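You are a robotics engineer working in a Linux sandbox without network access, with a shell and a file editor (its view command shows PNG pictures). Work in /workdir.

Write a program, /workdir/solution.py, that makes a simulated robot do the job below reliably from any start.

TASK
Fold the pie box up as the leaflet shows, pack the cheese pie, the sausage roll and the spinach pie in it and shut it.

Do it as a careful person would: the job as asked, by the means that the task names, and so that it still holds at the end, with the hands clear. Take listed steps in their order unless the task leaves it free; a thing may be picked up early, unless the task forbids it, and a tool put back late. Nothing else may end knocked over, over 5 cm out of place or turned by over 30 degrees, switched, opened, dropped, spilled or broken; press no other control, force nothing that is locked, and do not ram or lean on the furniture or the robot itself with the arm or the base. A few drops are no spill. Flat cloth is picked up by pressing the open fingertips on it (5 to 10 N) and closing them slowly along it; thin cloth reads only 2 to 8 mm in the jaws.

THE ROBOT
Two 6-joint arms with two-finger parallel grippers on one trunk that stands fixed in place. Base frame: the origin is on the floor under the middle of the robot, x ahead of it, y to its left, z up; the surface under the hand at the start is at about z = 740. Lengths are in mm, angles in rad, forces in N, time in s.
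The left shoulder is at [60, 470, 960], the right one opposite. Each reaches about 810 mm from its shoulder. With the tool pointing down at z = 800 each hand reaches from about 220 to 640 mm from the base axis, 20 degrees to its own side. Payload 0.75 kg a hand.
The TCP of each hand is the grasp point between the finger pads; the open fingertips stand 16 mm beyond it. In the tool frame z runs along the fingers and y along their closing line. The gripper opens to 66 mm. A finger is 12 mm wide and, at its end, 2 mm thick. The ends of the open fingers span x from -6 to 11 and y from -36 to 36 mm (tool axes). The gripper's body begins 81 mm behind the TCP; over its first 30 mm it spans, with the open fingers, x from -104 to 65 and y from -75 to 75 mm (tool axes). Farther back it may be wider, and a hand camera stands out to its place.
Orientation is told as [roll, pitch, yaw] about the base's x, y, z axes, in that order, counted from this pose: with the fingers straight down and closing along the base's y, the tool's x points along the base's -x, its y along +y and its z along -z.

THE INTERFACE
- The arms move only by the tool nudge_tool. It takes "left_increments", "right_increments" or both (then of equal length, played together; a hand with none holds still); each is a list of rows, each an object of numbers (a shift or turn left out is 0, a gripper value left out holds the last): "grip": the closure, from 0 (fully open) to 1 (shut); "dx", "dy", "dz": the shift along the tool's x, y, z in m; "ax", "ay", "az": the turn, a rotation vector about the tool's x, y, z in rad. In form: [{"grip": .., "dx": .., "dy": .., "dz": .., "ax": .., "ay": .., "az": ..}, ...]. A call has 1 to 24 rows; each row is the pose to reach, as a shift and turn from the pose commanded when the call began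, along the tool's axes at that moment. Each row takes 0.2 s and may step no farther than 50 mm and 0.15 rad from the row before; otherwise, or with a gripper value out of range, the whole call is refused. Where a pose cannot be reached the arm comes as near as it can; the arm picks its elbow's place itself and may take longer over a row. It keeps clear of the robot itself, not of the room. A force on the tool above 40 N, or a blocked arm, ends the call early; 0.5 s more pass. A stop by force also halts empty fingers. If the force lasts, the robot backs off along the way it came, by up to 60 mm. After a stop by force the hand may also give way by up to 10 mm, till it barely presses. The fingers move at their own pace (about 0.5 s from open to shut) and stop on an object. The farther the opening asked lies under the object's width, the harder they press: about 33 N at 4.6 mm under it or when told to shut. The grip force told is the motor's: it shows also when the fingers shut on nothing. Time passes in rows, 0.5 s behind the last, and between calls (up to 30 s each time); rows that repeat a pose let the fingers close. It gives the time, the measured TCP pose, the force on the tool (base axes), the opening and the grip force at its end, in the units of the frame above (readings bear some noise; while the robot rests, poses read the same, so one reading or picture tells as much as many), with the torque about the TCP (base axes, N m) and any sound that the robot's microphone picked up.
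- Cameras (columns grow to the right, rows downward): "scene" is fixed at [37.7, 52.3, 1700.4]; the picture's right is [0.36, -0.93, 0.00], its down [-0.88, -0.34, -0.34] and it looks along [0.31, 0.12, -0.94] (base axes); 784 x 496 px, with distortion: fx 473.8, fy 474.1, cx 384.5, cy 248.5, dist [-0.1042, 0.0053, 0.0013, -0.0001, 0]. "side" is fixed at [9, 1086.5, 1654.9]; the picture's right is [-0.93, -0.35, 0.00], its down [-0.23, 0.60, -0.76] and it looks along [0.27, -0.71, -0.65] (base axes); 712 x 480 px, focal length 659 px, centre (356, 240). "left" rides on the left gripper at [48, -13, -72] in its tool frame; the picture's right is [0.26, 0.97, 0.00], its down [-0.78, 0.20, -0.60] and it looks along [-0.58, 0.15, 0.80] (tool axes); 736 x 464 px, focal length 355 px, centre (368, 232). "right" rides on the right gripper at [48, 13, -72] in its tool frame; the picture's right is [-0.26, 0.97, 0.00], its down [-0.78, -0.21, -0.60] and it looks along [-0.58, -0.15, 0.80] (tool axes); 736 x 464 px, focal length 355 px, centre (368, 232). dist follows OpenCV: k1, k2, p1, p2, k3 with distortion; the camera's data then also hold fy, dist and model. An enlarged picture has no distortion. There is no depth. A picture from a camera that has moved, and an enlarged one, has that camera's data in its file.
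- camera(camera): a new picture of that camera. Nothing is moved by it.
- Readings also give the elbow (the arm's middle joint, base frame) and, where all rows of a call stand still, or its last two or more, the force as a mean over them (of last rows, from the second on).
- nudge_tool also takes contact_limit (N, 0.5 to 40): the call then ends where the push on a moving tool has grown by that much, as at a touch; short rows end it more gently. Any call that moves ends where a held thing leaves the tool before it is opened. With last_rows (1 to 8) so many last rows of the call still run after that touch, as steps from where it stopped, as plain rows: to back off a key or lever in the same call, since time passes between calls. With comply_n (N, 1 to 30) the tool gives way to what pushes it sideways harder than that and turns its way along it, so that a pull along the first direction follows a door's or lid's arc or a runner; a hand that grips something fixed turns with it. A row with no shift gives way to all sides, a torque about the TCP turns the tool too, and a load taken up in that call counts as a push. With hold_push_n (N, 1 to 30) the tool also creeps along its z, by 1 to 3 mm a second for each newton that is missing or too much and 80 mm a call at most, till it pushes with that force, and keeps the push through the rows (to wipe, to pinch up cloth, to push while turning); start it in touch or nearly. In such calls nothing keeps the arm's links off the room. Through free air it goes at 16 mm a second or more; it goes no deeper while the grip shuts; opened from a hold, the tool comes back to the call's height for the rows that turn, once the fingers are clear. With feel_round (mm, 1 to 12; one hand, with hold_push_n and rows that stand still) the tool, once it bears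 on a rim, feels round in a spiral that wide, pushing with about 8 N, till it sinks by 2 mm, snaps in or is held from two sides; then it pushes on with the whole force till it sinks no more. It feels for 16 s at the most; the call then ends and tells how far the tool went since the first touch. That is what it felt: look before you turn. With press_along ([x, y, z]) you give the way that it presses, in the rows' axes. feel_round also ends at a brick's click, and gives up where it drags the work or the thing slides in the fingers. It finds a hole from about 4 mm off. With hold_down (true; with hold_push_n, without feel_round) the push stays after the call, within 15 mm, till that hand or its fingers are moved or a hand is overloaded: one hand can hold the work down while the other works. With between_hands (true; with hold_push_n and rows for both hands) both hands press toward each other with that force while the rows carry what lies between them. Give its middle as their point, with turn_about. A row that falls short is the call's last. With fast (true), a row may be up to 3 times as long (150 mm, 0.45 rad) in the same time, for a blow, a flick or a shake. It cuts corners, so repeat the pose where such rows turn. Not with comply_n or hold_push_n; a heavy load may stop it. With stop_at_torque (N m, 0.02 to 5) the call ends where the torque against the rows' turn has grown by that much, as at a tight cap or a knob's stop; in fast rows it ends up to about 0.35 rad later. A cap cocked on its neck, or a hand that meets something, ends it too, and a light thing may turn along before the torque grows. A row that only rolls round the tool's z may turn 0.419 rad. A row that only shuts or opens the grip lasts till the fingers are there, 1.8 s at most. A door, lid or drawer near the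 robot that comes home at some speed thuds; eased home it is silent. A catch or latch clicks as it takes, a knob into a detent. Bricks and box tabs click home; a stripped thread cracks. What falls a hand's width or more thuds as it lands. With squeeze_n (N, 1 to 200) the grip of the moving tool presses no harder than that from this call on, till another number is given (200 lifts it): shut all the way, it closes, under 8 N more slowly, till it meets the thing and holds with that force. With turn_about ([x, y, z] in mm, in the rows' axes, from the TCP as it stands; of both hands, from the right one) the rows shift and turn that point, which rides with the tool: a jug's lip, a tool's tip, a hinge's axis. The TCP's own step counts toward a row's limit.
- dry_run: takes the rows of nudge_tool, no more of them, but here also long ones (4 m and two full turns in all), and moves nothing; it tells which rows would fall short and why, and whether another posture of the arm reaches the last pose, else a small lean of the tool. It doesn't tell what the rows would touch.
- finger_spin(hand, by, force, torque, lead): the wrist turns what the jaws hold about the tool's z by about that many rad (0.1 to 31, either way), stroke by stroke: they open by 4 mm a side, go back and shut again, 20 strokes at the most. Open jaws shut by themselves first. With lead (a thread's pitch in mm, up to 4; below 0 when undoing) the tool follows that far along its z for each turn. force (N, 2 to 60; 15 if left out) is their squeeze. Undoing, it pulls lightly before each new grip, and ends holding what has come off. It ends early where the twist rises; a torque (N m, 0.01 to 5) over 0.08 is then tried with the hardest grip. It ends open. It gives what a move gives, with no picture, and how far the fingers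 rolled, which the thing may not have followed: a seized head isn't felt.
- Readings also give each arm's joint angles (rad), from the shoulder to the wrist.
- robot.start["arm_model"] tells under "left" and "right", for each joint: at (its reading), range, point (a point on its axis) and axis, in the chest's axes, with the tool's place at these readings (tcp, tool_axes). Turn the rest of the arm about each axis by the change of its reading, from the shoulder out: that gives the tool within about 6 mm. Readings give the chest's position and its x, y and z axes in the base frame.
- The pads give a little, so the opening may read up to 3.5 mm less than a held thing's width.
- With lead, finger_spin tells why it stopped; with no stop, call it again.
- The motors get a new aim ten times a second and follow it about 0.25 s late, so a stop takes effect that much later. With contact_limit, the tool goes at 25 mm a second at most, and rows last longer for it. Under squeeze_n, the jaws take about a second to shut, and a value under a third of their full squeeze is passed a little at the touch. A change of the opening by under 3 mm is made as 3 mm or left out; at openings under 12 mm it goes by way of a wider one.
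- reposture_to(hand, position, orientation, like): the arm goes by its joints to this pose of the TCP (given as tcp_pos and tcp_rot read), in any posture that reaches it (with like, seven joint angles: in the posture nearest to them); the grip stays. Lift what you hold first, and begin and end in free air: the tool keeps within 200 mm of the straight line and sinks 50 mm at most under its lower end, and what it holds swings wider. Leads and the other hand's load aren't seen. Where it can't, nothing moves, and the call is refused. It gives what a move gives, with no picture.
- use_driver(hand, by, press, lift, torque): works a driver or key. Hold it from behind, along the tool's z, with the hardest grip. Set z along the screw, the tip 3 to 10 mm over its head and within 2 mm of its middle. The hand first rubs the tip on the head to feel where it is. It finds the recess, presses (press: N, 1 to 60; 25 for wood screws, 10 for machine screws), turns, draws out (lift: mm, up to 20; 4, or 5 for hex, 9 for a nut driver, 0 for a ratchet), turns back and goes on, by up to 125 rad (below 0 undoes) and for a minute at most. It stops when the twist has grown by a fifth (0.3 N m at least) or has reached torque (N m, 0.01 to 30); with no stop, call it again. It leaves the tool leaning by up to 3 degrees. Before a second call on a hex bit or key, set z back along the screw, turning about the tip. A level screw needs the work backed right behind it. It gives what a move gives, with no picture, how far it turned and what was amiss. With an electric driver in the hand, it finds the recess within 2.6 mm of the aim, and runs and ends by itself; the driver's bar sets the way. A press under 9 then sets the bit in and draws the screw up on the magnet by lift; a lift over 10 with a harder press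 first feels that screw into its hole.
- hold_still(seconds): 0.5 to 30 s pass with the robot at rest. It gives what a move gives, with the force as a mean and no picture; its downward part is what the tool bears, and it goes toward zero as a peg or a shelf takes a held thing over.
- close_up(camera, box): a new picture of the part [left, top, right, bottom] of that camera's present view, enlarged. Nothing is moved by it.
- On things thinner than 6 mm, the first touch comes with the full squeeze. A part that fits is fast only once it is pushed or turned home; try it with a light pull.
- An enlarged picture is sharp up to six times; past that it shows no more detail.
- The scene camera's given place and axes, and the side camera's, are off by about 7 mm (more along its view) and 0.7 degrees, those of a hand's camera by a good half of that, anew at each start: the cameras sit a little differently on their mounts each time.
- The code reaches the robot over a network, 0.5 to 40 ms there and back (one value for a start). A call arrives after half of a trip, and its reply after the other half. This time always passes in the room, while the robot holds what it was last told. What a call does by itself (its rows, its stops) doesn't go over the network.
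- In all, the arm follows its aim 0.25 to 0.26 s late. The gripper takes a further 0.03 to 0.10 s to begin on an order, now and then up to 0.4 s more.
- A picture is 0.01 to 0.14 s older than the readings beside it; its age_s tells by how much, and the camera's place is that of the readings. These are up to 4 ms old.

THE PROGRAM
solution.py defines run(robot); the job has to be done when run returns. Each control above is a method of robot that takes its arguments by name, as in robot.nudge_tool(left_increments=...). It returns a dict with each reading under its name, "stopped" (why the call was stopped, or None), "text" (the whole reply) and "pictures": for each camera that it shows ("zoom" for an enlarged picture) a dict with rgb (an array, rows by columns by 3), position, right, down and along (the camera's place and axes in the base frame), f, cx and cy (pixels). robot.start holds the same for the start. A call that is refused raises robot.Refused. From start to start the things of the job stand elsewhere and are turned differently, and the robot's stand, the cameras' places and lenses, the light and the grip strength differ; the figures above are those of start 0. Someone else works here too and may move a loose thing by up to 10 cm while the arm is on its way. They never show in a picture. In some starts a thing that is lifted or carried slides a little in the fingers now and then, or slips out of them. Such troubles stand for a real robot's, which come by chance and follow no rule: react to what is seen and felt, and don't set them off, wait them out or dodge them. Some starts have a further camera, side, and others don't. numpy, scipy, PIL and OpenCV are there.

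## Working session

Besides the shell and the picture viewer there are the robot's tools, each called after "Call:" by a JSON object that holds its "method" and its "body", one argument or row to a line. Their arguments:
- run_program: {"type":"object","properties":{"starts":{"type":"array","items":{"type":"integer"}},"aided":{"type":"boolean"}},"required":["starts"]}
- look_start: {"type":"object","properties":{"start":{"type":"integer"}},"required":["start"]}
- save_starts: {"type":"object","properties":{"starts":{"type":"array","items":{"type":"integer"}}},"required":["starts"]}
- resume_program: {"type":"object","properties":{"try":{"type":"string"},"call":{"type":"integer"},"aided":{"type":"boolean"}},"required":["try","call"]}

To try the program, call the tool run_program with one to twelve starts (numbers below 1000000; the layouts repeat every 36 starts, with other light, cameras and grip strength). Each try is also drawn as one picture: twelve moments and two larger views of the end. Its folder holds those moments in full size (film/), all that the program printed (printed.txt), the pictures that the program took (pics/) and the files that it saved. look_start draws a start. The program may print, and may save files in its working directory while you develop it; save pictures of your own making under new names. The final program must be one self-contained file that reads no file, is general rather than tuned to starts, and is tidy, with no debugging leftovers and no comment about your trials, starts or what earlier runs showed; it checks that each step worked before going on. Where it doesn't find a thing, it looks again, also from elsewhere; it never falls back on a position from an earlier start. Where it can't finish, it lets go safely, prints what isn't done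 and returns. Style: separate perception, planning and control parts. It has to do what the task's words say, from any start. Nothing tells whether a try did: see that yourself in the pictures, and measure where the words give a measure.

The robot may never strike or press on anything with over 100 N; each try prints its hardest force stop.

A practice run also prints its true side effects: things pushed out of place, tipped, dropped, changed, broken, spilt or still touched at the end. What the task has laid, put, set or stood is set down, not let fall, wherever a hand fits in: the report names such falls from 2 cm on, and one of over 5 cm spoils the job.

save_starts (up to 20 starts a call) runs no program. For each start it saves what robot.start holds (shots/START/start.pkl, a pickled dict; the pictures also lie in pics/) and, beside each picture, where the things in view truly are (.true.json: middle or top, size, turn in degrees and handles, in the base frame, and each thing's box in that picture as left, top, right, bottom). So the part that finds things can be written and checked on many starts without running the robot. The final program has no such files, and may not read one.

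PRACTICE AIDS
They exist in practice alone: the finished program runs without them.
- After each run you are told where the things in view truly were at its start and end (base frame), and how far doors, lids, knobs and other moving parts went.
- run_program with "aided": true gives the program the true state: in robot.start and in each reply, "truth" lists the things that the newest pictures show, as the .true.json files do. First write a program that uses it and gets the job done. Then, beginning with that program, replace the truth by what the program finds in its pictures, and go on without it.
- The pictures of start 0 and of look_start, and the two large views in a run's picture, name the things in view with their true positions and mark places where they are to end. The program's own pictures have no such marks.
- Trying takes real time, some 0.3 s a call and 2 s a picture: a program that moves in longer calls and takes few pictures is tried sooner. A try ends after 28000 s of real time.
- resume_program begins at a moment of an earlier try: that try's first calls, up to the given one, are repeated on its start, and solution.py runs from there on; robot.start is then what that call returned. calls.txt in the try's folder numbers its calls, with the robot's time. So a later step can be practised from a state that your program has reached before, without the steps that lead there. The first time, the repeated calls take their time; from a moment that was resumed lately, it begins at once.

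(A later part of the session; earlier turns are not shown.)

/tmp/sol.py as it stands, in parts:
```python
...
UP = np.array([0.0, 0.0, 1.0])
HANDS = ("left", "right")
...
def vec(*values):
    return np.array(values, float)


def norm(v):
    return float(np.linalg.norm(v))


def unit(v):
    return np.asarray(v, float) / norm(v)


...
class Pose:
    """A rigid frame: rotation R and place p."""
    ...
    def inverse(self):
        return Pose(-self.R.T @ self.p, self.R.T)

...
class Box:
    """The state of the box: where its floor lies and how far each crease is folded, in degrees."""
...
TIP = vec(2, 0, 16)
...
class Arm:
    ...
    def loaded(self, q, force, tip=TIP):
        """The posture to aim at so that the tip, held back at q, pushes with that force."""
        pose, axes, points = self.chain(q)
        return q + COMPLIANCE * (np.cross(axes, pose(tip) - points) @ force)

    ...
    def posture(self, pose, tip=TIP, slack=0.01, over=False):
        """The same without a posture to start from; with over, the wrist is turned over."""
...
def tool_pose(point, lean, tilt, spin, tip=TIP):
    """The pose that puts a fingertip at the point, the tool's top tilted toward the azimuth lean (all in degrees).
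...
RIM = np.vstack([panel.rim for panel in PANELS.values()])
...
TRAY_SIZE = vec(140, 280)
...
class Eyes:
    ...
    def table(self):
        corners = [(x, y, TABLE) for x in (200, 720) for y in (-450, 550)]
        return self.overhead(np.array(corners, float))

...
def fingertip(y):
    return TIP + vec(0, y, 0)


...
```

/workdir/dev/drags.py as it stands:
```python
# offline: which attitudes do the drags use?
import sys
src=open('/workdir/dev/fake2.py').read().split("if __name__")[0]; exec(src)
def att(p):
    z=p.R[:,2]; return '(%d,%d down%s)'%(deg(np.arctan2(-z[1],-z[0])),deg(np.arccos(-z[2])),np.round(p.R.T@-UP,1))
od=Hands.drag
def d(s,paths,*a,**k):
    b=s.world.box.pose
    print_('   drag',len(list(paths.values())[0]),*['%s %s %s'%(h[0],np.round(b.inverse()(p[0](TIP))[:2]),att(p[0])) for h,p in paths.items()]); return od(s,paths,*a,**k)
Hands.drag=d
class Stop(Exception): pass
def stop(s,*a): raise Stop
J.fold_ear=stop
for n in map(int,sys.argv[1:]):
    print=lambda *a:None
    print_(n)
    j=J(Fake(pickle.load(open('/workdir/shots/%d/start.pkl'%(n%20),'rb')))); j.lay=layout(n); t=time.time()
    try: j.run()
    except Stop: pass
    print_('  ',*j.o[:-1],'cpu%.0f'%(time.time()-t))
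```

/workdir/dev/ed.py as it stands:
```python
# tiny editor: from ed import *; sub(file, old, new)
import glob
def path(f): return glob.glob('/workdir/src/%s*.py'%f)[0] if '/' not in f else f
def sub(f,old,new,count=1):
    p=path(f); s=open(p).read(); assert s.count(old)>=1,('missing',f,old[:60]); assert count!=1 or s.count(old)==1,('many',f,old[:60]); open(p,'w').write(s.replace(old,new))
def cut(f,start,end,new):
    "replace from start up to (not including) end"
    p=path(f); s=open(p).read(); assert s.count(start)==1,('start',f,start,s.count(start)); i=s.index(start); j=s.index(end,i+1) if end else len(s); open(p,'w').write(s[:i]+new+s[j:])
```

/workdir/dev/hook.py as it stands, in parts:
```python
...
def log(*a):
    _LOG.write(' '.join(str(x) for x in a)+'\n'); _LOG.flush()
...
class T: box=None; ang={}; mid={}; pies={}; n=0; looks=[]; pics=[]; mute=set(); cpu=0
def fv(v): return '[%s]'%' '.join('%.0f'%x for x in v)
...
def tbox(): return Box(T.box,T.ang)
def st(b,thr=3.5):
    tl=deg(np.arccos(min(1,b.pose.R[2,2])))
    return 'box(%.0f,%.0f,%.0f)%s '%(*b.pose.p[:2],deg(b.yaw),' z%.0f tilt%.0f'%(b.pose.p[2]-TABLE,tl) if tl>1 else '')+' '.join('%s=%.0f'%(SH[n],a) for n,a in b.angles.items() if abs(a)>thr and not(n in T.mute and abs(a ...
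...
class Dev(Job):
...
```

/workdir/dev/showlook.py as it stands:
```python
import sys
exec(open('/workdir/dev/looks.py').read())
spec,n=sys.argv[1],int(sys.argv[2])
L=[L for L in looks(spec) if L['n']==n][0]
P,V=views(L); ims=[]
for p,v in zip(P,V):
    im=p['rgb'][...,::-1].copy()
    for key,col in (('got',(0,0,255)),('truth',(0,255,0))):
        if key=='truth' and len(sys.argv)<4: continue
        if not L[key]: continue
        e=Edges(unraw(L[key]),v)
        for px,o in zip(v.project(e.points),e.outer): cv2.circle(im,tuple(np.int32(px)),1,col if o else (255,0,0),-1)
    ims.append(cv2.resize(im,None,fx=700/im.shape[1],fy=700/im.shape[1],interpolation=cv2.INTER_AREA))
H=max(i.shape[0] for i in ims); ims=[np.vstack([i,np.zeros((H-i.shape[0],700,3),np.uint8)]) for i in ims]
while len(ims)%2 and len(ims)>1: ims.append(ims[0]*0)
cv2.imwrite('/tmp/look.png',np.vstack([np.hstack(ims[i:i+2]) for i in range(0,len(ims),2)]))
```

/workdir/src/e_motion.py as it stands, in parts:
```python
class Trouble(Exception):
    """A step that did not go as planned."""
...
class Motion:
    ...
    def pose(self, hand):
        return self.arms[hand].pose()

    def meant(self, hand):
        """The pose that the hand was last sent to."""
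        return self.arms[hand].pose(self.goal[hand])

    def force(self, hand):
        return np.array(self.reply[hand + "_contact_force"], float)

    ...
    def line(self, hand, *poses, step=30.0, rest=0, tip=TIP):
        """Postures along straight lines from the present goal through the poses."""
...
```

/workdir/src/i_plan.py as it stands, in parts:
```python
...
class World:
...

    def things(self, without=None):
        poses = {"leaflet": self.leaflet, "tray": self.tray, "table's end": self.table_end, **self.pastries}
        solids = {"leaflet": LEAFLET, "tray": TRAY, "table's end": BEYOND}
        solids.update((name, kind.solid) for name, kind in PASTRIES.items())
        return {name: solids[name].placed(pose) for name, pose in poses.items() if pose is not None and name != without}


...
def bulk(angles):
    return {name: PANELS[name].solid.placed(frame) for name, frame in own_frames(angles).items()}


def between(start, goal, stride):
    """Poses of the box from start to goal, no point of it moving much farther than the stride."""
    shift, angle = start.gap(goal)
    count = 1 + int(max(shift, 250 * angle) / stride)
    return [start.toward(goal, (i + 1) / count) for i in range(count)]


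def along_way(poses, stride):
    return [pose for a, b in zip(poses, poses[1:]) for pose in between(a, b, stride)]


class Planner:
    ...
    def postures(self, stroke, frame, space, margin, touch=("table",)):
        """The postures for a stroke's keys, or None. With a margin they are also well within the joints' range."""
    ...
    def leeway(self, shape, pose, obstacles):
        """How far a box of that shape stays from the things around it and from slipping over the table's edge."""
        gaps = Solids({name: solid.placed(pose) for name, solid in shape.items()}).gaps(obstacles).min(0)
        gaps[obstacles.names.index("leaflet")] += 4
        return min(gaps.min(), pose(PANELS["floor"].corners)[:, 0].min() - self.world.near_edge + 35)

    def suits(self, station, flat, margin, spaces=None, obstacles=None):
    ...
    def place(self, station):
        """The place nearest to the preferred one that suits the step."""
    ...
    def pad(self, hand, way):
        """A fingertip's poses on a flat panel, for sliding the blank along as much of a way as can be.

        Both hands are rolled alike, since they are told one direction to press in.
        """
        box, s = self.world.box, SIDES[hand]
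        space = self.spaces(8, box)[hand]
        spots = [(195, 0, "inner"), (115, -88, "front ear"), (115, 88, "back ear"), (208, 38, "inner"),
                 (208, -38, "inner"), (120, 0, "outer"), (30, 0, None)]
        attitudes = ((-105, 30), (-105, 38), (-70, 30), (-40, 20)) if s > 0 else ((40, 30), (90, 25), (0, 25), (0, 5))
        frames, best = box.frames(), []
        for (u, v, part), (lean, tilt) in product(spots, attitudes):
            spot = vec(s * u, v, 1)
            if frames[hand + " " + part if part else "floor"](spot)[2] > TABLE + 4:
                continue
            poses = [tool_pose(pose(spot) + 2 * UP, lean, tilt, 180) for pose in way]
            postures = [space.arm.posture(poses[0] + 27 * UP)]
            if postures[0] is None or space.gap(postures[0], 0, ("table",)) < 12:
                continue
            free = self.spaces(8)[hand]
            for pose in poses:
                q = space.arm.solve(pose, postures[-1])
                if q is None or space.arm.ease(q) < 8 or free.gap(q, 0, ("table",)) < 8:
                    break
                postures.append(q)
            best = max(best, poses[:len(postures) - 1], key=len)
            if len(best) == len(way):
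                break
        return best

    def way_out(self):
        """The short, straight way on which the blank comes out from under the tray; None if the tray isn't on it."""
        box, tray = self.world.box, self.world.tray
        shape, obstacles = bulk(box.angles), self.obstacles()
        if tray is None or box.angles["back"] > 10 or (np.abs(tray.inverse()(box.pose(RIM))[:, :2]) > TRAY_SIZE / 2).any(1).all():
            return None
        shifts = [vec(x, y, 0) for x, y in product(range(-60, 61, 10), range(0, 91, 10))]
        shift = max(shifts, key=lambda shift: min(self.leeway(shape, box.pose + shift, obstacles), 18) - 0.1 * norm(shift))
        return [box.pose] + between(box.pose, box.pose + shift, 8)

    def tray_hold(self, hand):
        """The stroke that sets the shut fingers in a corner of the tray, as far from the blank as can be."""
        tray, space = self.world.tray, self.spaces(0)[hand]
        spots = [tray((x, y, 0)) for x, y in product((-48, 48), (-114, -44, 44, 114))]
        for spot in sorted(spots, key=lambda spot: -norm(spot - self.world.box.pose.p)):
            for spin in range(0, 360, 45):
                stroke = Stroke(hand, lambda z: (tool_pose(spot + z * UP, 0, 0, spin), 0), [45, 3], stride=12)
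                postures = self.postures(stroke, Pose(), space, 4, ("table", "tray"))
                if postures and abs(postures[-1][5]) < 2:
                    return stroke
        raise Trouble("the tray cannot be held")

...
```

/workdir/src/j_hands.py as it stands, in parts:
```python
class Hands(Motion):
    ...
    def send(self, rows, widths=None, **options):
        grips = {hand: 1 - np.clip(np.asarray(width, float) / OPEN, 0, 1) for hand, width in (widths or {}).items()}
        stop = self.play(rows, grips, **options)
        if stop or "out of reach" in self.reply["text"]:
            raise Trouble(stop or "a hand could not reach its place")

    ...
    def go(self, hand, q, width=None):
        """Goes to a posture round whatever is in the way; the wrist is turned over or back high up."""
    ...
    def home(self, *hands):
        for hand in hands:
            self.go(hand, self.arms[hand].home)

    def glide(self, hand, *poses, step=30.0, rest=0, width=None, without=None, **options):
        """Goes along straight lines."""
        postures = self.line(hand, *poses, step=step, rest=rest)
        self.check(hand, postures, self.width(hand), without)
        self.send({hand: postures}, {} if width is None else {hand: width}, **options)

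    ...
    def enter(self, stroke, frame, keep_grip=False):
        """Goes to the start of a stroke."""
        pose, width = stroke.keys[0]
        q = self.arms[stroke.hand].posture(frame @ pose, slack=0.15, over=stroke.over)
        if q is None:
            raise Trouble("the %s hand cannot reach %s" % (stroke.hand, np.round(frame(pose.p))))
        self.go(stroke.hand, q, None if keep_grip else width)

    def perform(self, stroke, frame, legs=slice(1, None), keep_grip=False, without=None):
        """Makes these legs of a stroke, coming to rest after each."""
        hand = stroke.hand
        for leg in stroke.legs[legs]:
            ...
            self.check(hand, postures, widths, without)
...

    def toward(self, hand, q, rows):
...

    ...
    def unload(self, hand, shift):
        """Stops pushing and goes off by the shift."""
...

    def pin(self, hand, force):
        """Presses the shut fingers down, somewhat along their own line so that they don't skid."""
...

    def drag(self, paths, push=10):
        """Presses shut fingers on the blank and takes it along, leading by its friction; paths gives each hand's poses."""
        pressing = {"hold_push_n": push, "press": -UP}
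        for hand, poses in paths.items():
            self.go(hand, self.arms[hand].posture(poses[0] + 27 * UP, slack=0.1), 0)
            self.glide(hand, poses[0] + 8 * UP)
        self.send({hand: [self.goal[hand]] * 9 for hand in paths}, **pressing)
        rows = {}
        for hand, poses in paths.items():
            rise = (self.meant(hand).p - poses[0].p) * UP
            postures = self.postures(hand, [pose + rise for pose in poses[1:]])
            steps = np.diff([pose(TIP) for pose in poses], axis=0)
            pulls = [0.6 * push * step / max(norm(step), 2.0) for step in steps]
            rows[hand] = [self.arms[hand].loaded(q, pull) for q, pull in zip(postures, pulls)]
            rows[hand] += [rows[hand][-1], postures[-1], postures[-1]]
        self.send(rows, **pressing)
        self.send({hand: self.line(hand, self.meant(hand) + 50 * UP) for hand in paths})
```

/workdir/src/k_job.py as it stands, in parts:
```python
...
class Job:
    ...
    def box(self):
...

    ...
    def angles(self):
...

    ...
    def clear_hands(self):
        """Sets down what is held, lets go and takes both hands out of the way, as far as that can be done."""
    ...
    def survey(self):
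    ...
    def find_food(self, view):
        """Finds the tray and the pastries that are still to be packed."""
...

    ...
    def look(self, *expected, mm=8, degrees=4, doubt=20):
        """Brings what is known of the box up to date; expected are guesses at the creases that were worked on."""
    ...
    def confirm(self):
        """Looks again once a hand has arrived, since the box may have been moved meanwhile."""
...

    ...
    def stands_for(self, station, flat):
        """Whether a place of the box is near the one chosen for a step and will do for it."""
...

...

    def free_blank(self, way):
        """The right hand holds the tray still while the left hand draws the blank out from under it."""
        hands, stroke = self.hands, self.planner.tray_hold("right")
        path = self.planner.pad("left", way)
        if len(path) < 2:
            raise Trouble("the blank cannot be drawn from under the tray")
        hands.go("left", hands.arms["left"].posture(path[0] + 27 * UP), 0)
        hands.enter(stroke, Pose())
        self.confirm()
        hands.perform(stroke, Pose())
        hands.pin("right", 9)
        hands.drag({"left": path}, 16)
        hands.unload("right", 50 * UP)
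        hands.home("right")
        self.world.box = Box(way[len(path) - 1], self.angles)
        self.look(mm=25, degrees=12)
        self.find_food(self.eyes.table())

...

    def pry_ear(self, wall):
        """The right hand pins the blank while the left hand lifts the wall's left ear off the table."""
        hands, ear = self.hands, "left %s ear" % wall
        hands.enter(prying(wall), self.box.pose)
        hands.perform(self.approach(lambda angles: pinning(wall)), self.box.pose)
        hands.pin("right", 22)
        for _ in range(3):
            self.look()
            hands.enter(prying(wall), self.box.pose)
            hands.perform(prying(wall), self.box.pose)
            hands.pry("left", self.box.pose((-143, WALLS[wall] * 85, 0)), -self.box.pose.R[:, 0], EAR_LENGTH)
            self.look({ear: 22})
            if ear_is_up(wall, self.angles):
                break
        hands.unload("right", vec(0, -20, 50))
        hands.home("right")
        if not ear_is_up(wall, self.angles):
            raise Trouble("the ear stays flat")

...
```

```bash
cd /workdir; for s in 3 17 9; do echo; grep -v "^  look\|^  cal" runs/074_start$s/log.txt | cut -c1-170 | awk '/BW=[0-9]/{exit} {print}' | head -48; done
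```

```text
== find the things  #0 t0 cpu1 box(343,175,-70)  
    #1 t3 l[-264 81 280] w66 F[2 3 2] r[581 -225 279] w66 F[1 3 2] box(343,175,-70)  tray[381 -159 745]/-163 
  blank err [-0.6 -0.6  0. ] [ 0.   0.  -0.7] leaflet [660.5 210.  740. ] tray [ 377. -162.  740.] ['cheese pie', 'spinach pie', 'sausage roll']
== raise the back wall  #32 t64 cpu7 box(343,175,-70)  
    #42 t86 l[-216 4 1] w0 F[-1 1 17] box(340,204,-70)  tray[380 -159 745]/-163 
    #53 t103 r[468 -147 4] w0 F[0 -1 14] box(340,205,-70)  tray[380 -159 745]/-163 
    #57 t108 l[-197 1 0] w0 F[-3 -3 14] box(340,204,-70)  tray[380 -159 745]/-163 
    #58 t110 l[-208 -1 1] w0 F[-10 -5 23] box(335,217,-70)  tray[380 -159 744]/-163 
    #59 t111 l[-205 -0 50] w0 F[-1 1 -4] box(335,216,-70)  tray[380 -159 744]/-163 
    #73 t130 l[-193 -2 0] w0 F[-4 -2 11] r[193 -3 3] w0 F[5 -7 11] box(336,219,-70)  tray[380 -159 744]/-163 
    #74 t133 l[-185 43 0] w0 F[-2 2 9] r[191 -12 4] w0 F[1 -0 11] box(336,230,-91)  tray[380 -159 744]/-163 
    #75 t134 l[-186 44 51] w0 F[0 2 -2] r[198 -20 33] w0 F[-4 2 -3] box(334,226,-90)  tray[380 -159 744]/-163 
    #94 t160 l[-81 79 32] w66 F[-3 -4 1] box(334,226,-90) LBE=11 tray[380 -159 744]/-163 
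    #105 t173 l[-79 78 32] w66 F[-2 -4 1] box(334,226,-90) LBE=66 tray[380 -159 744]/-163 
    #106 t175 l[-92 78 53] w66 F[2 4 -2] box(334,226,-90) LBE=31 tray[380 -159 744]/-163 
    #119 t198 l[-110 88 20] w1 F[1 6 0] box(335,223,-90) LBE=42 tray[380 -159 744]/-163 
    #120 t198 l[-110 88 20] w1 F[0 6 0] box(334,223,-90) LBE=42 tray[380 -159 744]/-163 

== find the things  #0 t0 cpu1 box(318,54,-116)  
    #1 t3 l[-363 -164 279] w66 F[-1 3 2] r[448 232 280] w66 F[-2 2 1] box(318,54,-116)  tray[355 -257 745]/-105 
  blank err [-4.  -1.8  0. ] [ 0.  0. -1.] leaflet [609.2 232.  740. ] tray [ 347. -249.  740.] ['cheese pie', 'sausage roll', 'spinach pie']
== raise the back wall  #32 t63 cpu7 box(318,54,-116)  
    #42 t82 l[-199 2 1] w0 F[-1 -8 15] box(318,53,-116)  tray[355 -257 745]/-105 
    #43 t84 l[-217 -11 1] w0 F[-3 -8 20] box(321,67,-115)  tray[359 -253 745]/-107 
    #44 t86 l[-216 -17 38] w0 F[-1 3 -2] box(321,68,-115)  tray[359 -253 745]/-107 
    #57 t101 l[-197 -1 11] w0 F[0 -4 2] box(321,68,-115)  tray[359 -252 745]/-107 
    #58 t103 l[-197 -1 1] w0 F[-1 -9 15] box(321,67,-115)  tray[358 -253 745]/-107 
    #59 t106 l[-211 -13 1] w0 F[-2 -10 22] box(319,74,-113)  tray[360 -250 745]/-109 
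    #77 t128 l[-212 -15 1] w0 F[-3 -10 22] box(316,81,-112)  tray[363 -248 745]/-110 
    #89 t144 r[327 273 2] w0 F[-0 1 13] box(316,81,-112)  tray[363 -247 745]/-110 
    #94 t149 l[-198 -2 1] w0 F[-2 -9 14] box(316,81,-112)  tray[362 -247 745]/-110 
    #95 t151 l[-214 -14 1] w0 F[-2 -9 24] box(314,87,-110)  tray[364 -246 745]/-111 
    #97 t154 r[341 262 52] w0 F[-1 0 -3] box(314,87,-110)  tray[363 -246 745]/-111 
    #112 t173 l[-207 -7 1] w0 F[-5 -8 21] box(314,108,-110)  tray[363 -246 744]/-111 
    #128 t193 l[-212 -15 1] w0 F[-2 -2 11] r[167 15 1] w0 F[-2 1 10] box(301,164,-100)  tray[363 -246 744]/-111 
    #129 t194 l[-214 -23 48] w0 F[-1 3 -2] r[172 12 45] w0 F[-4 1 -1] box(300,163,-101)  tray[363 -246 744]/-111 
    #148 t220 l[-77 78 33] w66 F[-3 -4 2] box(299,163,-100) LBE=14 tray[363 -246 744]/-111 
    #159 t233 l[-75 77 33] w66 F[-3 -4 2] box(299,163,-100) LBE=75 tray[363 -246 744]/-111 
    #160 t234 l[-87 77 54] w66 F[2 5 -2] box(299,163,-100) LBE=36 tray[363 -246 744]/-111 
    #172 t256 l[-113 88 22] w1 F[1 4 1] box(297,161,-101) LBE=43 tray[363 -246 744]/-111 

== find the things  #0 t0 cpu1 box(384,315,-69)  
    #1 t3 l[-143 -2 280] w66 F[3 2 1] r[693 -325 277] w66 F[1 3 2] box(384,315,-69)  
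    #21 t46 r[164 -131 153] w66 F[6 -8 -1] box(384,315,-69)  tray[452 -59 744]/-29 
  blank err [-3.9 -3.8  0. ] [0.  0.  0.3] leaflet [679.1 313.8 740. ] tray [449. -54. 740.] ['sausage roll', 'cheese pie', 'spinach pie']
== raise the back wall  #32 t64 cpu7 box(384,315,-69)  
    #38 t82 l[-196 -13 4] w0 F[2 3 8] box(386,301,-66)  tray[452 -59 744]/-29 
    #43 t90 r[414 -96 45] w0 F[2 -8 1] box(386,301,-66)  tray[455 -63 744]/-31 
    #51 t99 l[-210 -5 4] w0 F[-6 1 16] box(377,324,-67)  tray[455 -63 744]/-31 
    #66 t121 l[-198 -7 4] w0 F[1 -1 10] r[192 -72 -3] w0 F[6 -6 9] box(363,314,-71)  tray[455 -63 744]/-31 
    #79 t133 l[-195 -8 4] w0 F[2 -2 11] r[189 -110 -2] w0 F[3 0 8] box(357,302,-73)  tray[455 -63 744]/-31 
    #80 t134 l[-197 -7 53] w0 F[1 3 -2] r[190 -128 25] w0 F[-4 3 -3] box(356,302,-73)  tray[455 -63 744]/-31 
    #91 t144 l[-198 -5 4] w0 F[-1 -4 10] r[201 -36 -2] w0 F[7 -8 11] box(357,302,-73)  tray[455 -63 744]/-31 
    #92 t146 l[-195 -4 4] w0 F[3 -0 10] r[189 -96 -3] w0 F[4 -1 8] box(348,295,-75)  tray[455 -63 744]/-31 
    #93 t147 l[-198 -7 54] w0 F[-0 2 -2] r[195 -105 26] w0 F[-4 3 -2] box(348,295,-76)  tray[455 -63 744]/-31 
    #104 t157 l[-198 -7 4] w0 F[0 -3 10] r[190 3 -2] w0 F[8 -8 10] box(348,295,-75)  tray[455 -63 744]/-31 
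    #105 t160 l[-194 -9 4] w0 F[1 -0 11] r[181 -49 -2] w0 F[4 -1 12] box(318,284,-85)  tray[455 -63 744]/-31 
    #106 t160 l[-199 -6 55] w0 F[-0 2 -2] r[189 -54 24] w0 F[-4 3 -3] box(315,280,-85)  tray[455 -63 744]/-31 
    #119 t173 l[-196 -7 4] w0 F[-1 -2 12] r[183 -43 -1] w0 F[3 -2 8] box(299,279,-90)  tray[455 -63 744]/-31 
    #120 t174 l[-197 -6 56] w0 F[-0 2 -3] r[191 -46 31] w0 F[-6 2 -3] box(298,278,-90)  tray[455 -63 744]/-31 
!! raise the back wall: the blank does not slide to its place slide<raise_wall
== raise the back wall  #132 t189 cpu19 box(298,278,-90)  
    #142 t206 l[-196 -7 4] w0 F[-2 -4 12] r[182 -38 -1] w0 F[4 -4 7] box(290,278,-92)  tray[455 -63 744]/-31 
    #143 t207 l[-199 -6 54] w0 F[0 1 -2] r[191 -32 34] w0 F[-3 2 -2] box(291,277,-92)  tray[455 -63 744]/-31 
    #157 t218 l[-195 -8 4] w0 F[-1 0 9] r[187 -10 -0] w0 F[1 -0 3] box(284,280,-95)  tray[455 -63 744]/-31 
    #158 t219 l[-197 -6 55] w0 F[-0 2 -2] r[190 -10 36] w0 F[-6 2 -2] box(283,278,-95)  tray[455 -63 744]/-31 
    #176 t242 l[-116 81 6] w66 F[-10 -1 12] box(283,279,-95)  tray[455 -63 744]/-31 
    #177 t245 l[-82 77 37] w66 F[-1 -3 1] box(283,278,-95) LBE=18 tray[455 -63 744]/-31 
    #190 t268 l[-108 84 21] w44 F[-1 4 -4] box(283,277,-95) LBE=20 tray[455 -63 744]/-31 
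    #191 t270 l[-116 84 24] w1 F[3 1 6] box(281,268,-95) LBE=39 tray[455 -63 744]/-31 
```

```bash
cd /workdir; cat mk; cat > dev/e25.py <<'E'

def run(robot):
    j=Dev(robot); j.step='x'; j.survey(); h=j.hands; j.trace=lambda *a:None
    def one(name,shift,push=10,stride=12,lean=40,tilt=30,spin=180,width=0,lead=0.6,spot=(-195,0)):
        hand='left'; B=T.box; tip=fingertip(0 if width==0 or tilt==0 else (width/2 if spin==0 else -width/2))
        p0=tool_pose(B((*spot,3)),lean,tilt,spin,tip); n=int(norm(shift)/stride)
        poses=[p0+vec(*shift,0)*i/n for i in range(n+1)]
        pressing={"hold_push_n":push,"press":-UP}
        h.go(hand,h.arms[hand].posture(poses[0]+27*UP,slack=.1),width); h.glide(hand,poses[0]+8*UP)
        h.send({hand:[h.goal[hand]]*9},**pressing)
        a=h.pose(hand)(tip); b=T.box(vec(*spot,0)); f0=h.force(hand)
        rise=(h.meant(hand).p-poses[0].p)*UP; Q=h.postures(hand,[p+rise for p in poses[1:]])
        rows=[h.arms[hand].loaded(q,lead*push*unit(vec(*shift,0))) for q in Q]
        h.send({hand:rows+[rows[-1]]},**pressing)
        a1=h.pose(hand)(tip); b1=T.box(vec(*spot,0)); f1=h.force(hand)
        h.send({hand:[Q[-1]]*2},**pressing); h.send({hand:h.line(hand,h.meant(hand)+50*UP)})
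        log('%-12s'%name,fv(shift),'finger',fv((a1-a)[:2]),'blank',fv((b1-b)[:2]),'after',fv((T.box(vec(*spot,0))-b)[:2]),'F',fv(f0),fv(f1),st(tbox()))
        j.world.box=tbox()
    for name,k in (('base',{}),('slow',dict(stride=3)),('push5',dict(push=5)),('push20',dict(push=20)),('upright',dict(tilt=4)),('open flat',dict(tilt=0,width=40,lean=0)),('open tilt',dict(tilt=15,width=40)),('outer',dict(spot=(-120,0))),('fast',dict(stride=30))):
        for sh in ((0,60),(-40,0),(40,0),(0,-60)):
            try: one(name,sh,**k)
            except Trouble as e: log(name,sh,'!!',str(e)[:80]); j.clear_hands()
E
./mk with=dev/e25.py
```

```text
#!/usr/bin/env python3
"""./mk [final] [truth] [stop=NAME] [from=RUN:START:CALL] [with=file]"""
import sys,glob,pickle,py_compile
a=dict((x.split('=',1)+[True])[:2] for x in sys.argv[1:])
s=''.join(open(f).read() for f in sorted(glob.glob('/workdir/src/*.py'),key=lambda f:f.replace('g2_','gz_')))
if 'final' not in a:
    state=None
    if 'from' in a:
        r,n,c=map(int,a['from'].split(':')); state=c,pickle.load(open('/workdir/runs/%03d_start%d/rec.pkl'%(r,n),'rb'))['states'][c]
    s+='\nTRUTH=%r; STOP=%r; STATE=%r\n'%('truth' in a,a.get('stop'),state)+open('/workdir/dev/hook.py').read()
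    if 'with' in a: s+=open(a['with']).read()
out=a.get('out','/workdir/solution.py'); open(out,'w').write(s); py_compile.compile(out,doraise=True)
```

Call:
{"method": "run_program", "body": {
  "starts": [4],
  "aided": true
}}

```text
start 4: the program ran to its end; ended at 425 s after 286 calls; force stops 1, the hardest at 40 N; side effects: none; picture: runs/075_start4/film.png
truly, at the start (base frame, mm): pie box middle [361.0, 217.0, 741.0], turned -76.0 degrees; cheese pie middle [321.0, -169.0, 754.0], turned -85.0 degrees; pie box inside top [365.0, 218.0, 742.0], turned -76.0 degrees; sausage roll middle [408.0, -161.0, 755.0], turned -85.0 degrees; spinach pie middle [496.0, -154.0, 754.0], turned -85.0 degrees; pie box right front ear middle [302.0, 85.0, 741.0], turned to -0.0 degrees (shut 90.0, open 0.0); pie box right outer wall middle [390.0, 98.0, 741.0], turned to -0.0 degrees (shut 90.0, open 0.0); pie box front wall middle [274.0, 196.0, 741.0], turned to 0.0 degrees (shut 90.0, open 0.0); pie box right wall top middle [398.0, 64.0, 741.0], turned to 0.0 degrees (shut 90.0, open 0.0); pastry tray middle [408.0, -161.0, 744.0], turned -85.0 degrees; pie box right inner wall middle [406.0, 32.0, 741.0], turned to 0.0 degrees (shut 90.0, open 0.0); pie box right back ear middle [475.0, 127.0, 741.0], turned to 0.0 degrees (shut 90.0, open 0.0); pie box back wall middle [449.0, 239.0, 741.0], turned to -0.0 degrees (shut 90.0, open 0.0); pie box left front ear middle [248.0, 308.0, 741.0], turned to -0.0 degrees (shut 90.0, open 0.0); pie box left outer wall middle [332.0, 337.0, 741.0], turned to -0.0 degrees (shut 90.0, open 0.0); pie box left back ear middle [421.0, 349.0, 741.0], turned to 0.0 degrees (shut 90.0, open 0.0)
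truly, at the end (base frame, mm): pie box middle [320.0, 228.0, 741.0], turned -65.0 degrees; cheese pie middle [321.0, -169.0, 754.0], turned -85.0 degrees; pie box inside top [323.0, 229.0, 742.0], turned -65.0 degrees; sausage roll middle [408.0, -161.0, 755.0], turned -85.0 degrees; spinach pie middle [496.0, -154.0, 754.0], turned -85.0 degrees; pie box left inner wall middle [238.0, 401.0, 741.0], turned to 0.1 degrees (shut 90.0, open 0.0); pie box left wall top middle [252.0, 370.0, 741.0], turned to -0.1 degrees (shut 90.0, open 0.0); pie box left outer wall middle [267.0, 339.0, 741.0], turned to -0.0 degrees (shut 90.0, open 0.0); pie box left front ear middle [190.0, 293.0, 741.0], turned to 0.1 degrees (shut 90.0, open 0.0); pie box left back ear middle [351.0, 369.0, 741.0], turned to 0.1 degrees (shut 90.0, open 0.0); pie box left lid wing middle [438.0, 402.0, 741.0], turned to 0.1 degrees (shut 90.0, open 0.0); pie box front wall middle [238.0, 189.0, 741.0], turned to 0.0 degrees (shut 90.0, open 0.0); pie box back wall middle [402.0, 266.0, 741.0], turned to -0.0 degrees (shut 90.0, open 0.0); pie box lid middle [482.0, 305.0, 741.0], turned to 0.0 degrees (shut 90.0, open 0.0); dehumidifier fan middle [530.0, -640.0, 910.0], turned to -0.0 degrees (shut 0.0, open 360.0); pie box right outer wall middle [372.0, 117.0, 741.0], turned to -0.0 degrees (shut 90.0, open 0.0)
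truly, parts that move: pie box right front ear turns from 90 (shut) to 0 (open) degrees: -0 at the start, -0 to 0.1 on the way, 0 at the end; pie box right outer wall turns from 90 (shut) to 0 (open) degrees: -0 at the start, -0 to 0.1 on the way, -0 at the end; pie box front wall turns from 90 (shut) to 0 (open) degrees: 0 at the start, 0 to 0.2 on the way, 0 at the end; pie box right wall top turns from 90 (shut) to 0 (open) degrees: 0 at the start, 0 to 0 on the way, 0 at the end; pie box right inner wall turns from 90 (shut) to 0 (open) degrees: 0 at the start, 0 to 0 on the way, 0 at the end; pie box right back ear turns from 90 (shut) to 0 (open) degrees: 0 at the start, 0 to 0.1 on the way, 0.1 at the end; pie box back wall turns from 90 (shut) to 0 (open) degrees: -0 at the start, -0.3 to -0 on the way, -0 at the end; pie box left front ear turns from 90 (shut) to 0 (open) degrees: -0 at the start, -0 to 0.1 on the way, 0.1 at the end
While clearing the hands: the left hand's plus finger would meet the deck
```

```bash
cd /workdir; grep -v "^    #" runs/075_start4/log.txt | cut -c1-170
```

```text
base         [0 60] finger [2 61] blank [3 43] after [3 43] F [-2 1 9] [-2 -4 10] box(354,258,-79) 
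base         [-40 0] finger [-41 -0] blank [-30 -1] after [-29 -1] F [-2 2 9] [6 -0 5] box(338,260,-75) 
base         [40 0] finger [42 -0] blank [15 -0] after [14 1] F [-1 1 10] [-10 0 15] box(345,259,-77) 
base         [0 -60] finger [5 -63] blank [2 -52] after [0 -51] F [-3 0 10] [-1 5 10] box(355,211,-74) 
slow         [0 60] finger [4 61] blank [5 49] after [5 49] F [-2 1 10] [-3 -4 8] box(360,260,-74) 
slow         [-40 0] finger [-41 -1] blank [-37 -3] after [-34 -2] F [-2 2 10] [6 1 10] box(333,260,-72) 
slow         [40 0] finger [44 -1] blank [31 -0] after [29 -0] F [-3 2 12] [-8 -0 12] box(355,258,-74) 
slow         [0 -60] finger [2 -62] blank [1 -51] after [1 -51] F [-2 1 9] [-2 4 8] box(359,208,-73) 
push5        [0 60] finger [2 61] blank [3 39] after [3 39] F [-3 0 7] [-2 -3 4] box(349,243,-77) 
push5        [-40 0] finger [-40 -1] blank [-29 -3] after [-29 -3] F [-2 2 7] [5 -0 2] box(333,244,-73) 
push5        [40 0] finger [40 1] blank [15 -0] after [11 -1] F [-2 1 9] [-6 2 9] box(341,242,-74) 
push5        [0 -60] finger [2 -60] blank [0 -37] after [0 -37] F [-1 0 8] [-2 4 8] box(351,208,-71) 
push20       [0 60] finger [5 62] blank [6 51] after [6 51] F [-5 1 18] [-4 -8 20] box(347,256,-74) 
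push20       [-40 0] finger [-49 -1] blank [-40 -2] after [-34 -1] F [-5 2 18] [8 1 15] box(326,259,-70) 
push20       [40 0] finger [48 1] blank [6 -1] after [1 -1] F [-5 3 20] [-14 4 33] box(327,258,-70) 
push20 (0, -60) !! stopped in row 6 (left hand): the force on the tool passed its limit at 40 N (th
upright      [0 60] finger [2 64] blank [2 16] after [2 16] F [-1 -0 12] [-0 -0 2] box(330,245,-71) 
upright (-40, 0) !! a hand could not reach its place
upright      [40 0] finger [48 -0] blank [4 1] after [-2 1] F [-0 -2 11] [-7 1 14] box(327,251,-71) 
upright      [0 -60] finger [4 -58] blank [1 -23] after [-1 -22] F [-1 -1 12] [-4 9 21] box(332,231,-69) 
open flat    [0 60] finger [4 63] blank [3 12] after [3 12] F [-1 -2 12] [1 -0 2] box(329,241,-71) 
open flat (-40, 0) !! stopped in row 2 (left hand): the arm was blocked (hand on something outside); t
open flat    [40 0] finger [50 -2] blank [0 0] after [-5 1] F [-1 -0 12] [-5 -1 12] box(324,244,-69) 
open flat (0, -60) !! a hand could not reach its place
open tilt (0, 60) !! a hand could not reach its place
open tilt (-40, 0) !! a hand could not reach its place
open tilt (40, 0) !! a hand could not reach its place
open tilt (0, -60) !! a hand could not reach its place
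outer        [0 60] finger [3 62] blank [4 62] after [4 61] F [-1 2 10] [-0 -4 8] box(326,304,-70) 
outer        [-40 0] finger [-42 -1] blank [-42 -2] after [-41 -2] F [-4 1 10] [6 0 8] box(289,304,-68) 
outer        [40 0] finger [47 1] blank [10 -1] after [7 -1] F [-2 2 10] [-8 3 21] box(296,303,-68) 
outer        [0 -60] finger [0 -62] blank [2 -40] after [1 -39] F [-1 3 11] [-4 7 17] box(297,264,-68) 
fast         [0 60] finger [4 66] blank [2 5] after [2 5] F [-1 3 14] [-3 -2 2] box(296,268,-69) 
fast (-40, 0) !! a hand could not reach its place
fast         [40 0] finger [51 1] blank [16 1] after [16 1] F [-1 2 14] [-4 0 2] box(303,268,-70) 
fast         [0 -60] finger [3 -63] blank [2 -49] after [1 -47] F [-1 3 13] [1 3 7] box(320,228,-65) 
```

```bash
cd /workdir
python3 - <<'E'
import sys; sys.path.insert(0,'dev')
from ed import *
cut('i_','    def way_out(self):','    def tray_hold','''    def straight_way(self, goal):
        """The way for one fingertip, which cannot turn the blank: into the clear, and as near to a goal as can be."""
        pose, shape, obstacles = self.world.box.pose, bulk(self.world.box.angles), self.obstacles()
        ends = [pose + (x, y, 0) for x, y in product(range(-60, 61, 10), range(0 if self.world.overlap() else -60, 91, 10))]
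        ends.sort(key=lambda end: 0.1 * norm(end.p - goal.p) - min(self.leeway(shape, end, obstacles), 18))
        needed = min(8, self.leeway(shape, pose, obstacles) - 1.5)
        return [pose] + next(way for way in (between(pose, end, 8) for end in ends)
                             if all(self.leeway(shape, step, obstacles) >= needed for step in way))

''')
sub('i_','''    def things(self, without=None):''','''    def overlap(self):
        """Whether the tray lies on the flat blank."""
        if self.tray is None or self.box.angles["back"] > 10:
            return False
        return (np.abs(self.tray.inverse()(self.box.pose(RIM))[:, :2]) < TRAY_SIZE / 2).all(1).any()

    def things(self, without=None):''')
sub('i_','(-105, 30), (-105, 38), (-70, 30)','(-105, 30), (-115, 39), (-70, 30)')
cut('k_','    def free_blank(self, way):','    def pry_ear','''    def free_blank(self):
        """The right hand holds the tray still while the left hand draws the blank out from under it."""
        hands, stroke = self.hands, self.planner.tray_hold("right")
        way = self.planner.straight_way(self.box.pose)
        paths = self.reach_for(way, "left")
        hands.enter(stroke, Pose())
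        hands.perform(stroke, Pose())
        hands.pin("right", 9)
        self.drag(way, paths)
        hands.unload("right", 50 * UP)
        hands.home("right")
        self.find_food(self.eyes.table())

    def slide(self, station):
        """Slides the flat-sided blank toward its place for a step, a fingertip of each hand on it, till it will do."""
        for _ in range(10):
            if self.planner.suits(station, self.box.pose, 5) or self.stands_for(station, self.box.pose):
                return
            if self.world.overlap():
                self.free_blank()
                continue
            goal = self.planner.place(station)
            way = [self.box.pose] + along_way(self.planner.way(self.box.pose, goal), 12)
            way = way[:4 + next((i for i, pose in enumerate(way) if self.planner.suits(station, pose, 10)), len(way))]
            hands = [hand for hand in HANDS if len(self.planner.pad(hand, way)) > min(3, len(way) - 1)]
            if len(hands) < 2:
                way, hands = self.planner.straight_way(goal), hands or ["left"]
            self.drag(way, self.reach_for(way, *hands))
        raise Trouble("the blank does not slide to its place")

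    def reach_for(self, way, *hands):
        """Brings fingertips over the blank, and gives their paths along as much of the way as all can go."""
        paths = {hand: self.planner.pad(hand, way) for hand in hands}
        count = min(len(path) for path in paths.values())
        if count < 2:
            raise Trouble("the blank is out of reach")
        for hand, path in paths.items():
            self.hands.go(hand, self.hands.arms[hand].posture(path[0] + 27 * UP), 0)
        self.confirm()
        return {hand: path[:count] for hand, path in paths.items()}

    def drag(self, way, paths):
        self.hands.drag(paths)
        self.world.box = Box(way[min(map(len, paths.values())) - 1], self.angles)
        self.look(mm=25, degrees=12)

''')
cut('j_','    def drag(self',None,'''    def drag(self, paths, push=9):
        """Presses shut fingers on the blank and takes it along, slowly and leading by its friction."""
        pressing = {"hold_push_n": push, "press": -UP}
        for hand, poses in paths.items():
            self.glide(hand, poses[0] + 8 * UP)
        self.send({hand: [self.goal[hand]] * 9 for hand in paths}, **pressing)
        rows = {}
        for hand, marks in paths.items():
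            rise = (self.meant(hand).p - marks[0].p) * UP
            poses = marks[:1] + [a.toward(b, share) for a, b in zip(marks, marks[1:]) for share in (1 / 3, 2 / 3, 1)]
            postures = self.postures(hand, [pose + rise for pose in poses[1:]])
            steps = np.diff([pose(TIP) for pose in poses], axis=0)
            pulls = [0.6 * push * step / max(norm(step), 0.7) for step in steps]
            rows[hand] = [self.arms[hand].loaded(q, pull) for q, pull in zip(postures, pulls)]
            rows[hand] += [rows[hand][-1], postures[-1], postures[-1]]
        self.send(rows, **pressing)
        self.send({hand: self.line(hand, self.meant(hand) + 50 * UP) for hand in paths})
''')
E
OMP_NUM_THREADS=1 python3 dev/drags.py 3 9 12 17 102 105 108 111 114 117 | cut -c1-200
```

```text
3
   drag 8 l [-195.    0.] (40,29 down[ 0.  -0.5  0.9])
   drag 11 l [-195.    0.] (40,29 down[ 0.  -0.5  0.9]) r [195.  -0.] (-105,29 down[ 0.  -0.5  0.9])
   views right 4 ft(343,175,-70) rbw(427,243,-104) cpu5
9
   drag 14 l [-195.    0.] (40,29 down[ 0.  -0.5  0.9]) r [208. -38.] (-105,29 down[ 0.  -0.5  0.9])
   drag 4 l [-195.    0.] (40,29 down[ 0.  -0.5  0.9]) r [195.   0.] (-105,29 down[ 0.  -0.5  0.9])
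   views right 4 ft(384,315,-69) rbw(403,231,-108) cpu4
12
   drag 5 l [-195.    0.] (40,29 down[ 0.  -0.5  0.9])
   drag 10 l [-195.    0.] (40,29 down[ 0.  -0.5  0.9]) r [195.   0.] (-105,29 down[ 0.  -0.5  0.9])
   ft(372,92,-66) rbw(427,195,-104) cpu3
17
   drag 5 l [-195.    0.] (40,29 down[ 0.  -0.5  0.9])
   drag 10 l [-195.    0.] (40,29 down[ 0.  -0.5  0.9]) r [115.  88.] (-70,29 down[ 0.  -0.5  0.9])
   views right 4 ft(318,54,-116) rbw(427,195,-104) cpu5
102
   drag 7 l [-195.    0.] (40,29 down[ 0.  -0.5  0.9]) r [195.   0.] (-70,29 down[ 0.  -0.5  0.9])
   views right 4 ft(312,140,-68) rbw(427,195,-104) cpu4
105
   drag 12 l [-195.   -0.] (40,29 down[ 0.  -0.5  0.9]) r [208.  38.] (-70,29 down[ 0.  -0.5  0.9])
   views right 4 ft(363,324,-123) rbw(427,267,-104) [10s] cpu12
108
   drag 11 l [-195.    0.] (40,29 down[ 0.  -0.5  0.9]) r [195.   0.] (-70,29 down[ 0.  -0.5  0.9])
   ft(386,150,-121) rbw(427,195,-104) cpu4
111
   views right 4 ft(311,246,-92) rbw(415,207,-108) cpu3
114
   ft(372,45,-97) rbw(427,195,-104) cpu2
117
   drag 8 l [-195.    0.] (40,29 down[ 0.  -0.5  0.9]) r [195.  -0.] (-70,29 down[ 0.  -0.5  0.9])
   views right 4 ft(388,244,-85) rbw(427,195,-104) cpu3
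```

```bash
cd /workdir; ./lg 73:17 | tail -22; python3 dev/showlook.py 73:17 501 t
```

```text
  packed ch[-36 -12 12]/89/0 sa[36 41 13]/-1/0
== pack the spinach pie  #401 t673 cpu44 box(350,68,-2) FW=90 BW=89 ch[-36 -12 12]/89/0 sa[36 41 13]/-1/0
  spot #405 sp [-1 3] +0
  look #413 v2 ag0.89/298 0.3s d[1 5 -0] r[0 0 -1] 
  look #421 v2 ag0.97/447 0.3s d[1 5 -0] r[0 0 -1] 
  spot #422 ch [-1 5] +3 sa [1 3] +8 sp [-2 -1] +0
  packed ch[-36 -12 12]/89/0 sa[36 41 13]/-1/0 sp[41 -18 12]/-50/0
== fold the lid's left wing  #422 t702 cpu46 box(350,68,-2) FW=90 BW=89 ch[-36 -12 12]/89/0 sa[36 41 13]/-1/0 sp[41 -18 12]/-50/0
  look #426 v2 ag0.97/313 0.3s d[1 5 -0] r[0 0 -1] 
  look #432 v2 ag0.95/380 0.3s d[-4 1 -0] r[-1 0 -1] 
  look #437 v1 ag0.99/403 0.2s d[-4 1 0] r[-0 0 -1] 
  look #440 v2 ag0.87/551 0.3s d[-4 1 0] r[-0 0 -1] 
  look #460 v3 ag0.83/390 0.8s d[-4 0 -0] r[-1 0 -1] 
== fold the lid's tuck  #460 t772 cpu50 box(385,147,-85) FW=90 BW=89 LW=91 ch[-36 -13 12]/89/0 sa[35 40 13]/0/0 sp[40 -19 12]/-50/0
  look #473 v3 ag0.93/547 1.0s d[-4 1 1] r[-0 0 -1] 
== fold the lid's right wing  #473 t788 cpu51 box(383,148,-84) FW=90 BW=90 TK=64 LW=91 ch[-36 -12 12]/89/0 sa[35 41 13]/0/0 sp[39 -18 12]/-50/0
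  look #478 v3 ag0.80/343 0.5s d[-4 0 1] r[-0 1 -1] 
  look #501 v3 ag0.91/455 1.1s d[-5 1 -0] r[-0 0 -0] RW-11 
== fold the lid's right wing  #501 t832 cpu54 box(389,148,-85) FW=90 BW=90 TK=64 LW=91 RW=91 ch[-36 -13 12]/89/0 sa[35 41 13]/1/0 sp[40 -19 12]/-50/0
  look #505 v2 ag0.83/257 0.3s d[-4 2 -0] r[-0 0 -0] RW-11 
  look #526 v3 ag0.90/453 1.2s d[-4 1 -0] r[-0 0 -1] RW-14 
END t887 cpu56 box(390,148,-84) FW=90 BW=90 TK=64 LW=91 RW=94 ch[-36 -12 12]/89/0 sa[35 41 13]/0/0 sp[39 -19 12]/-51/0
```

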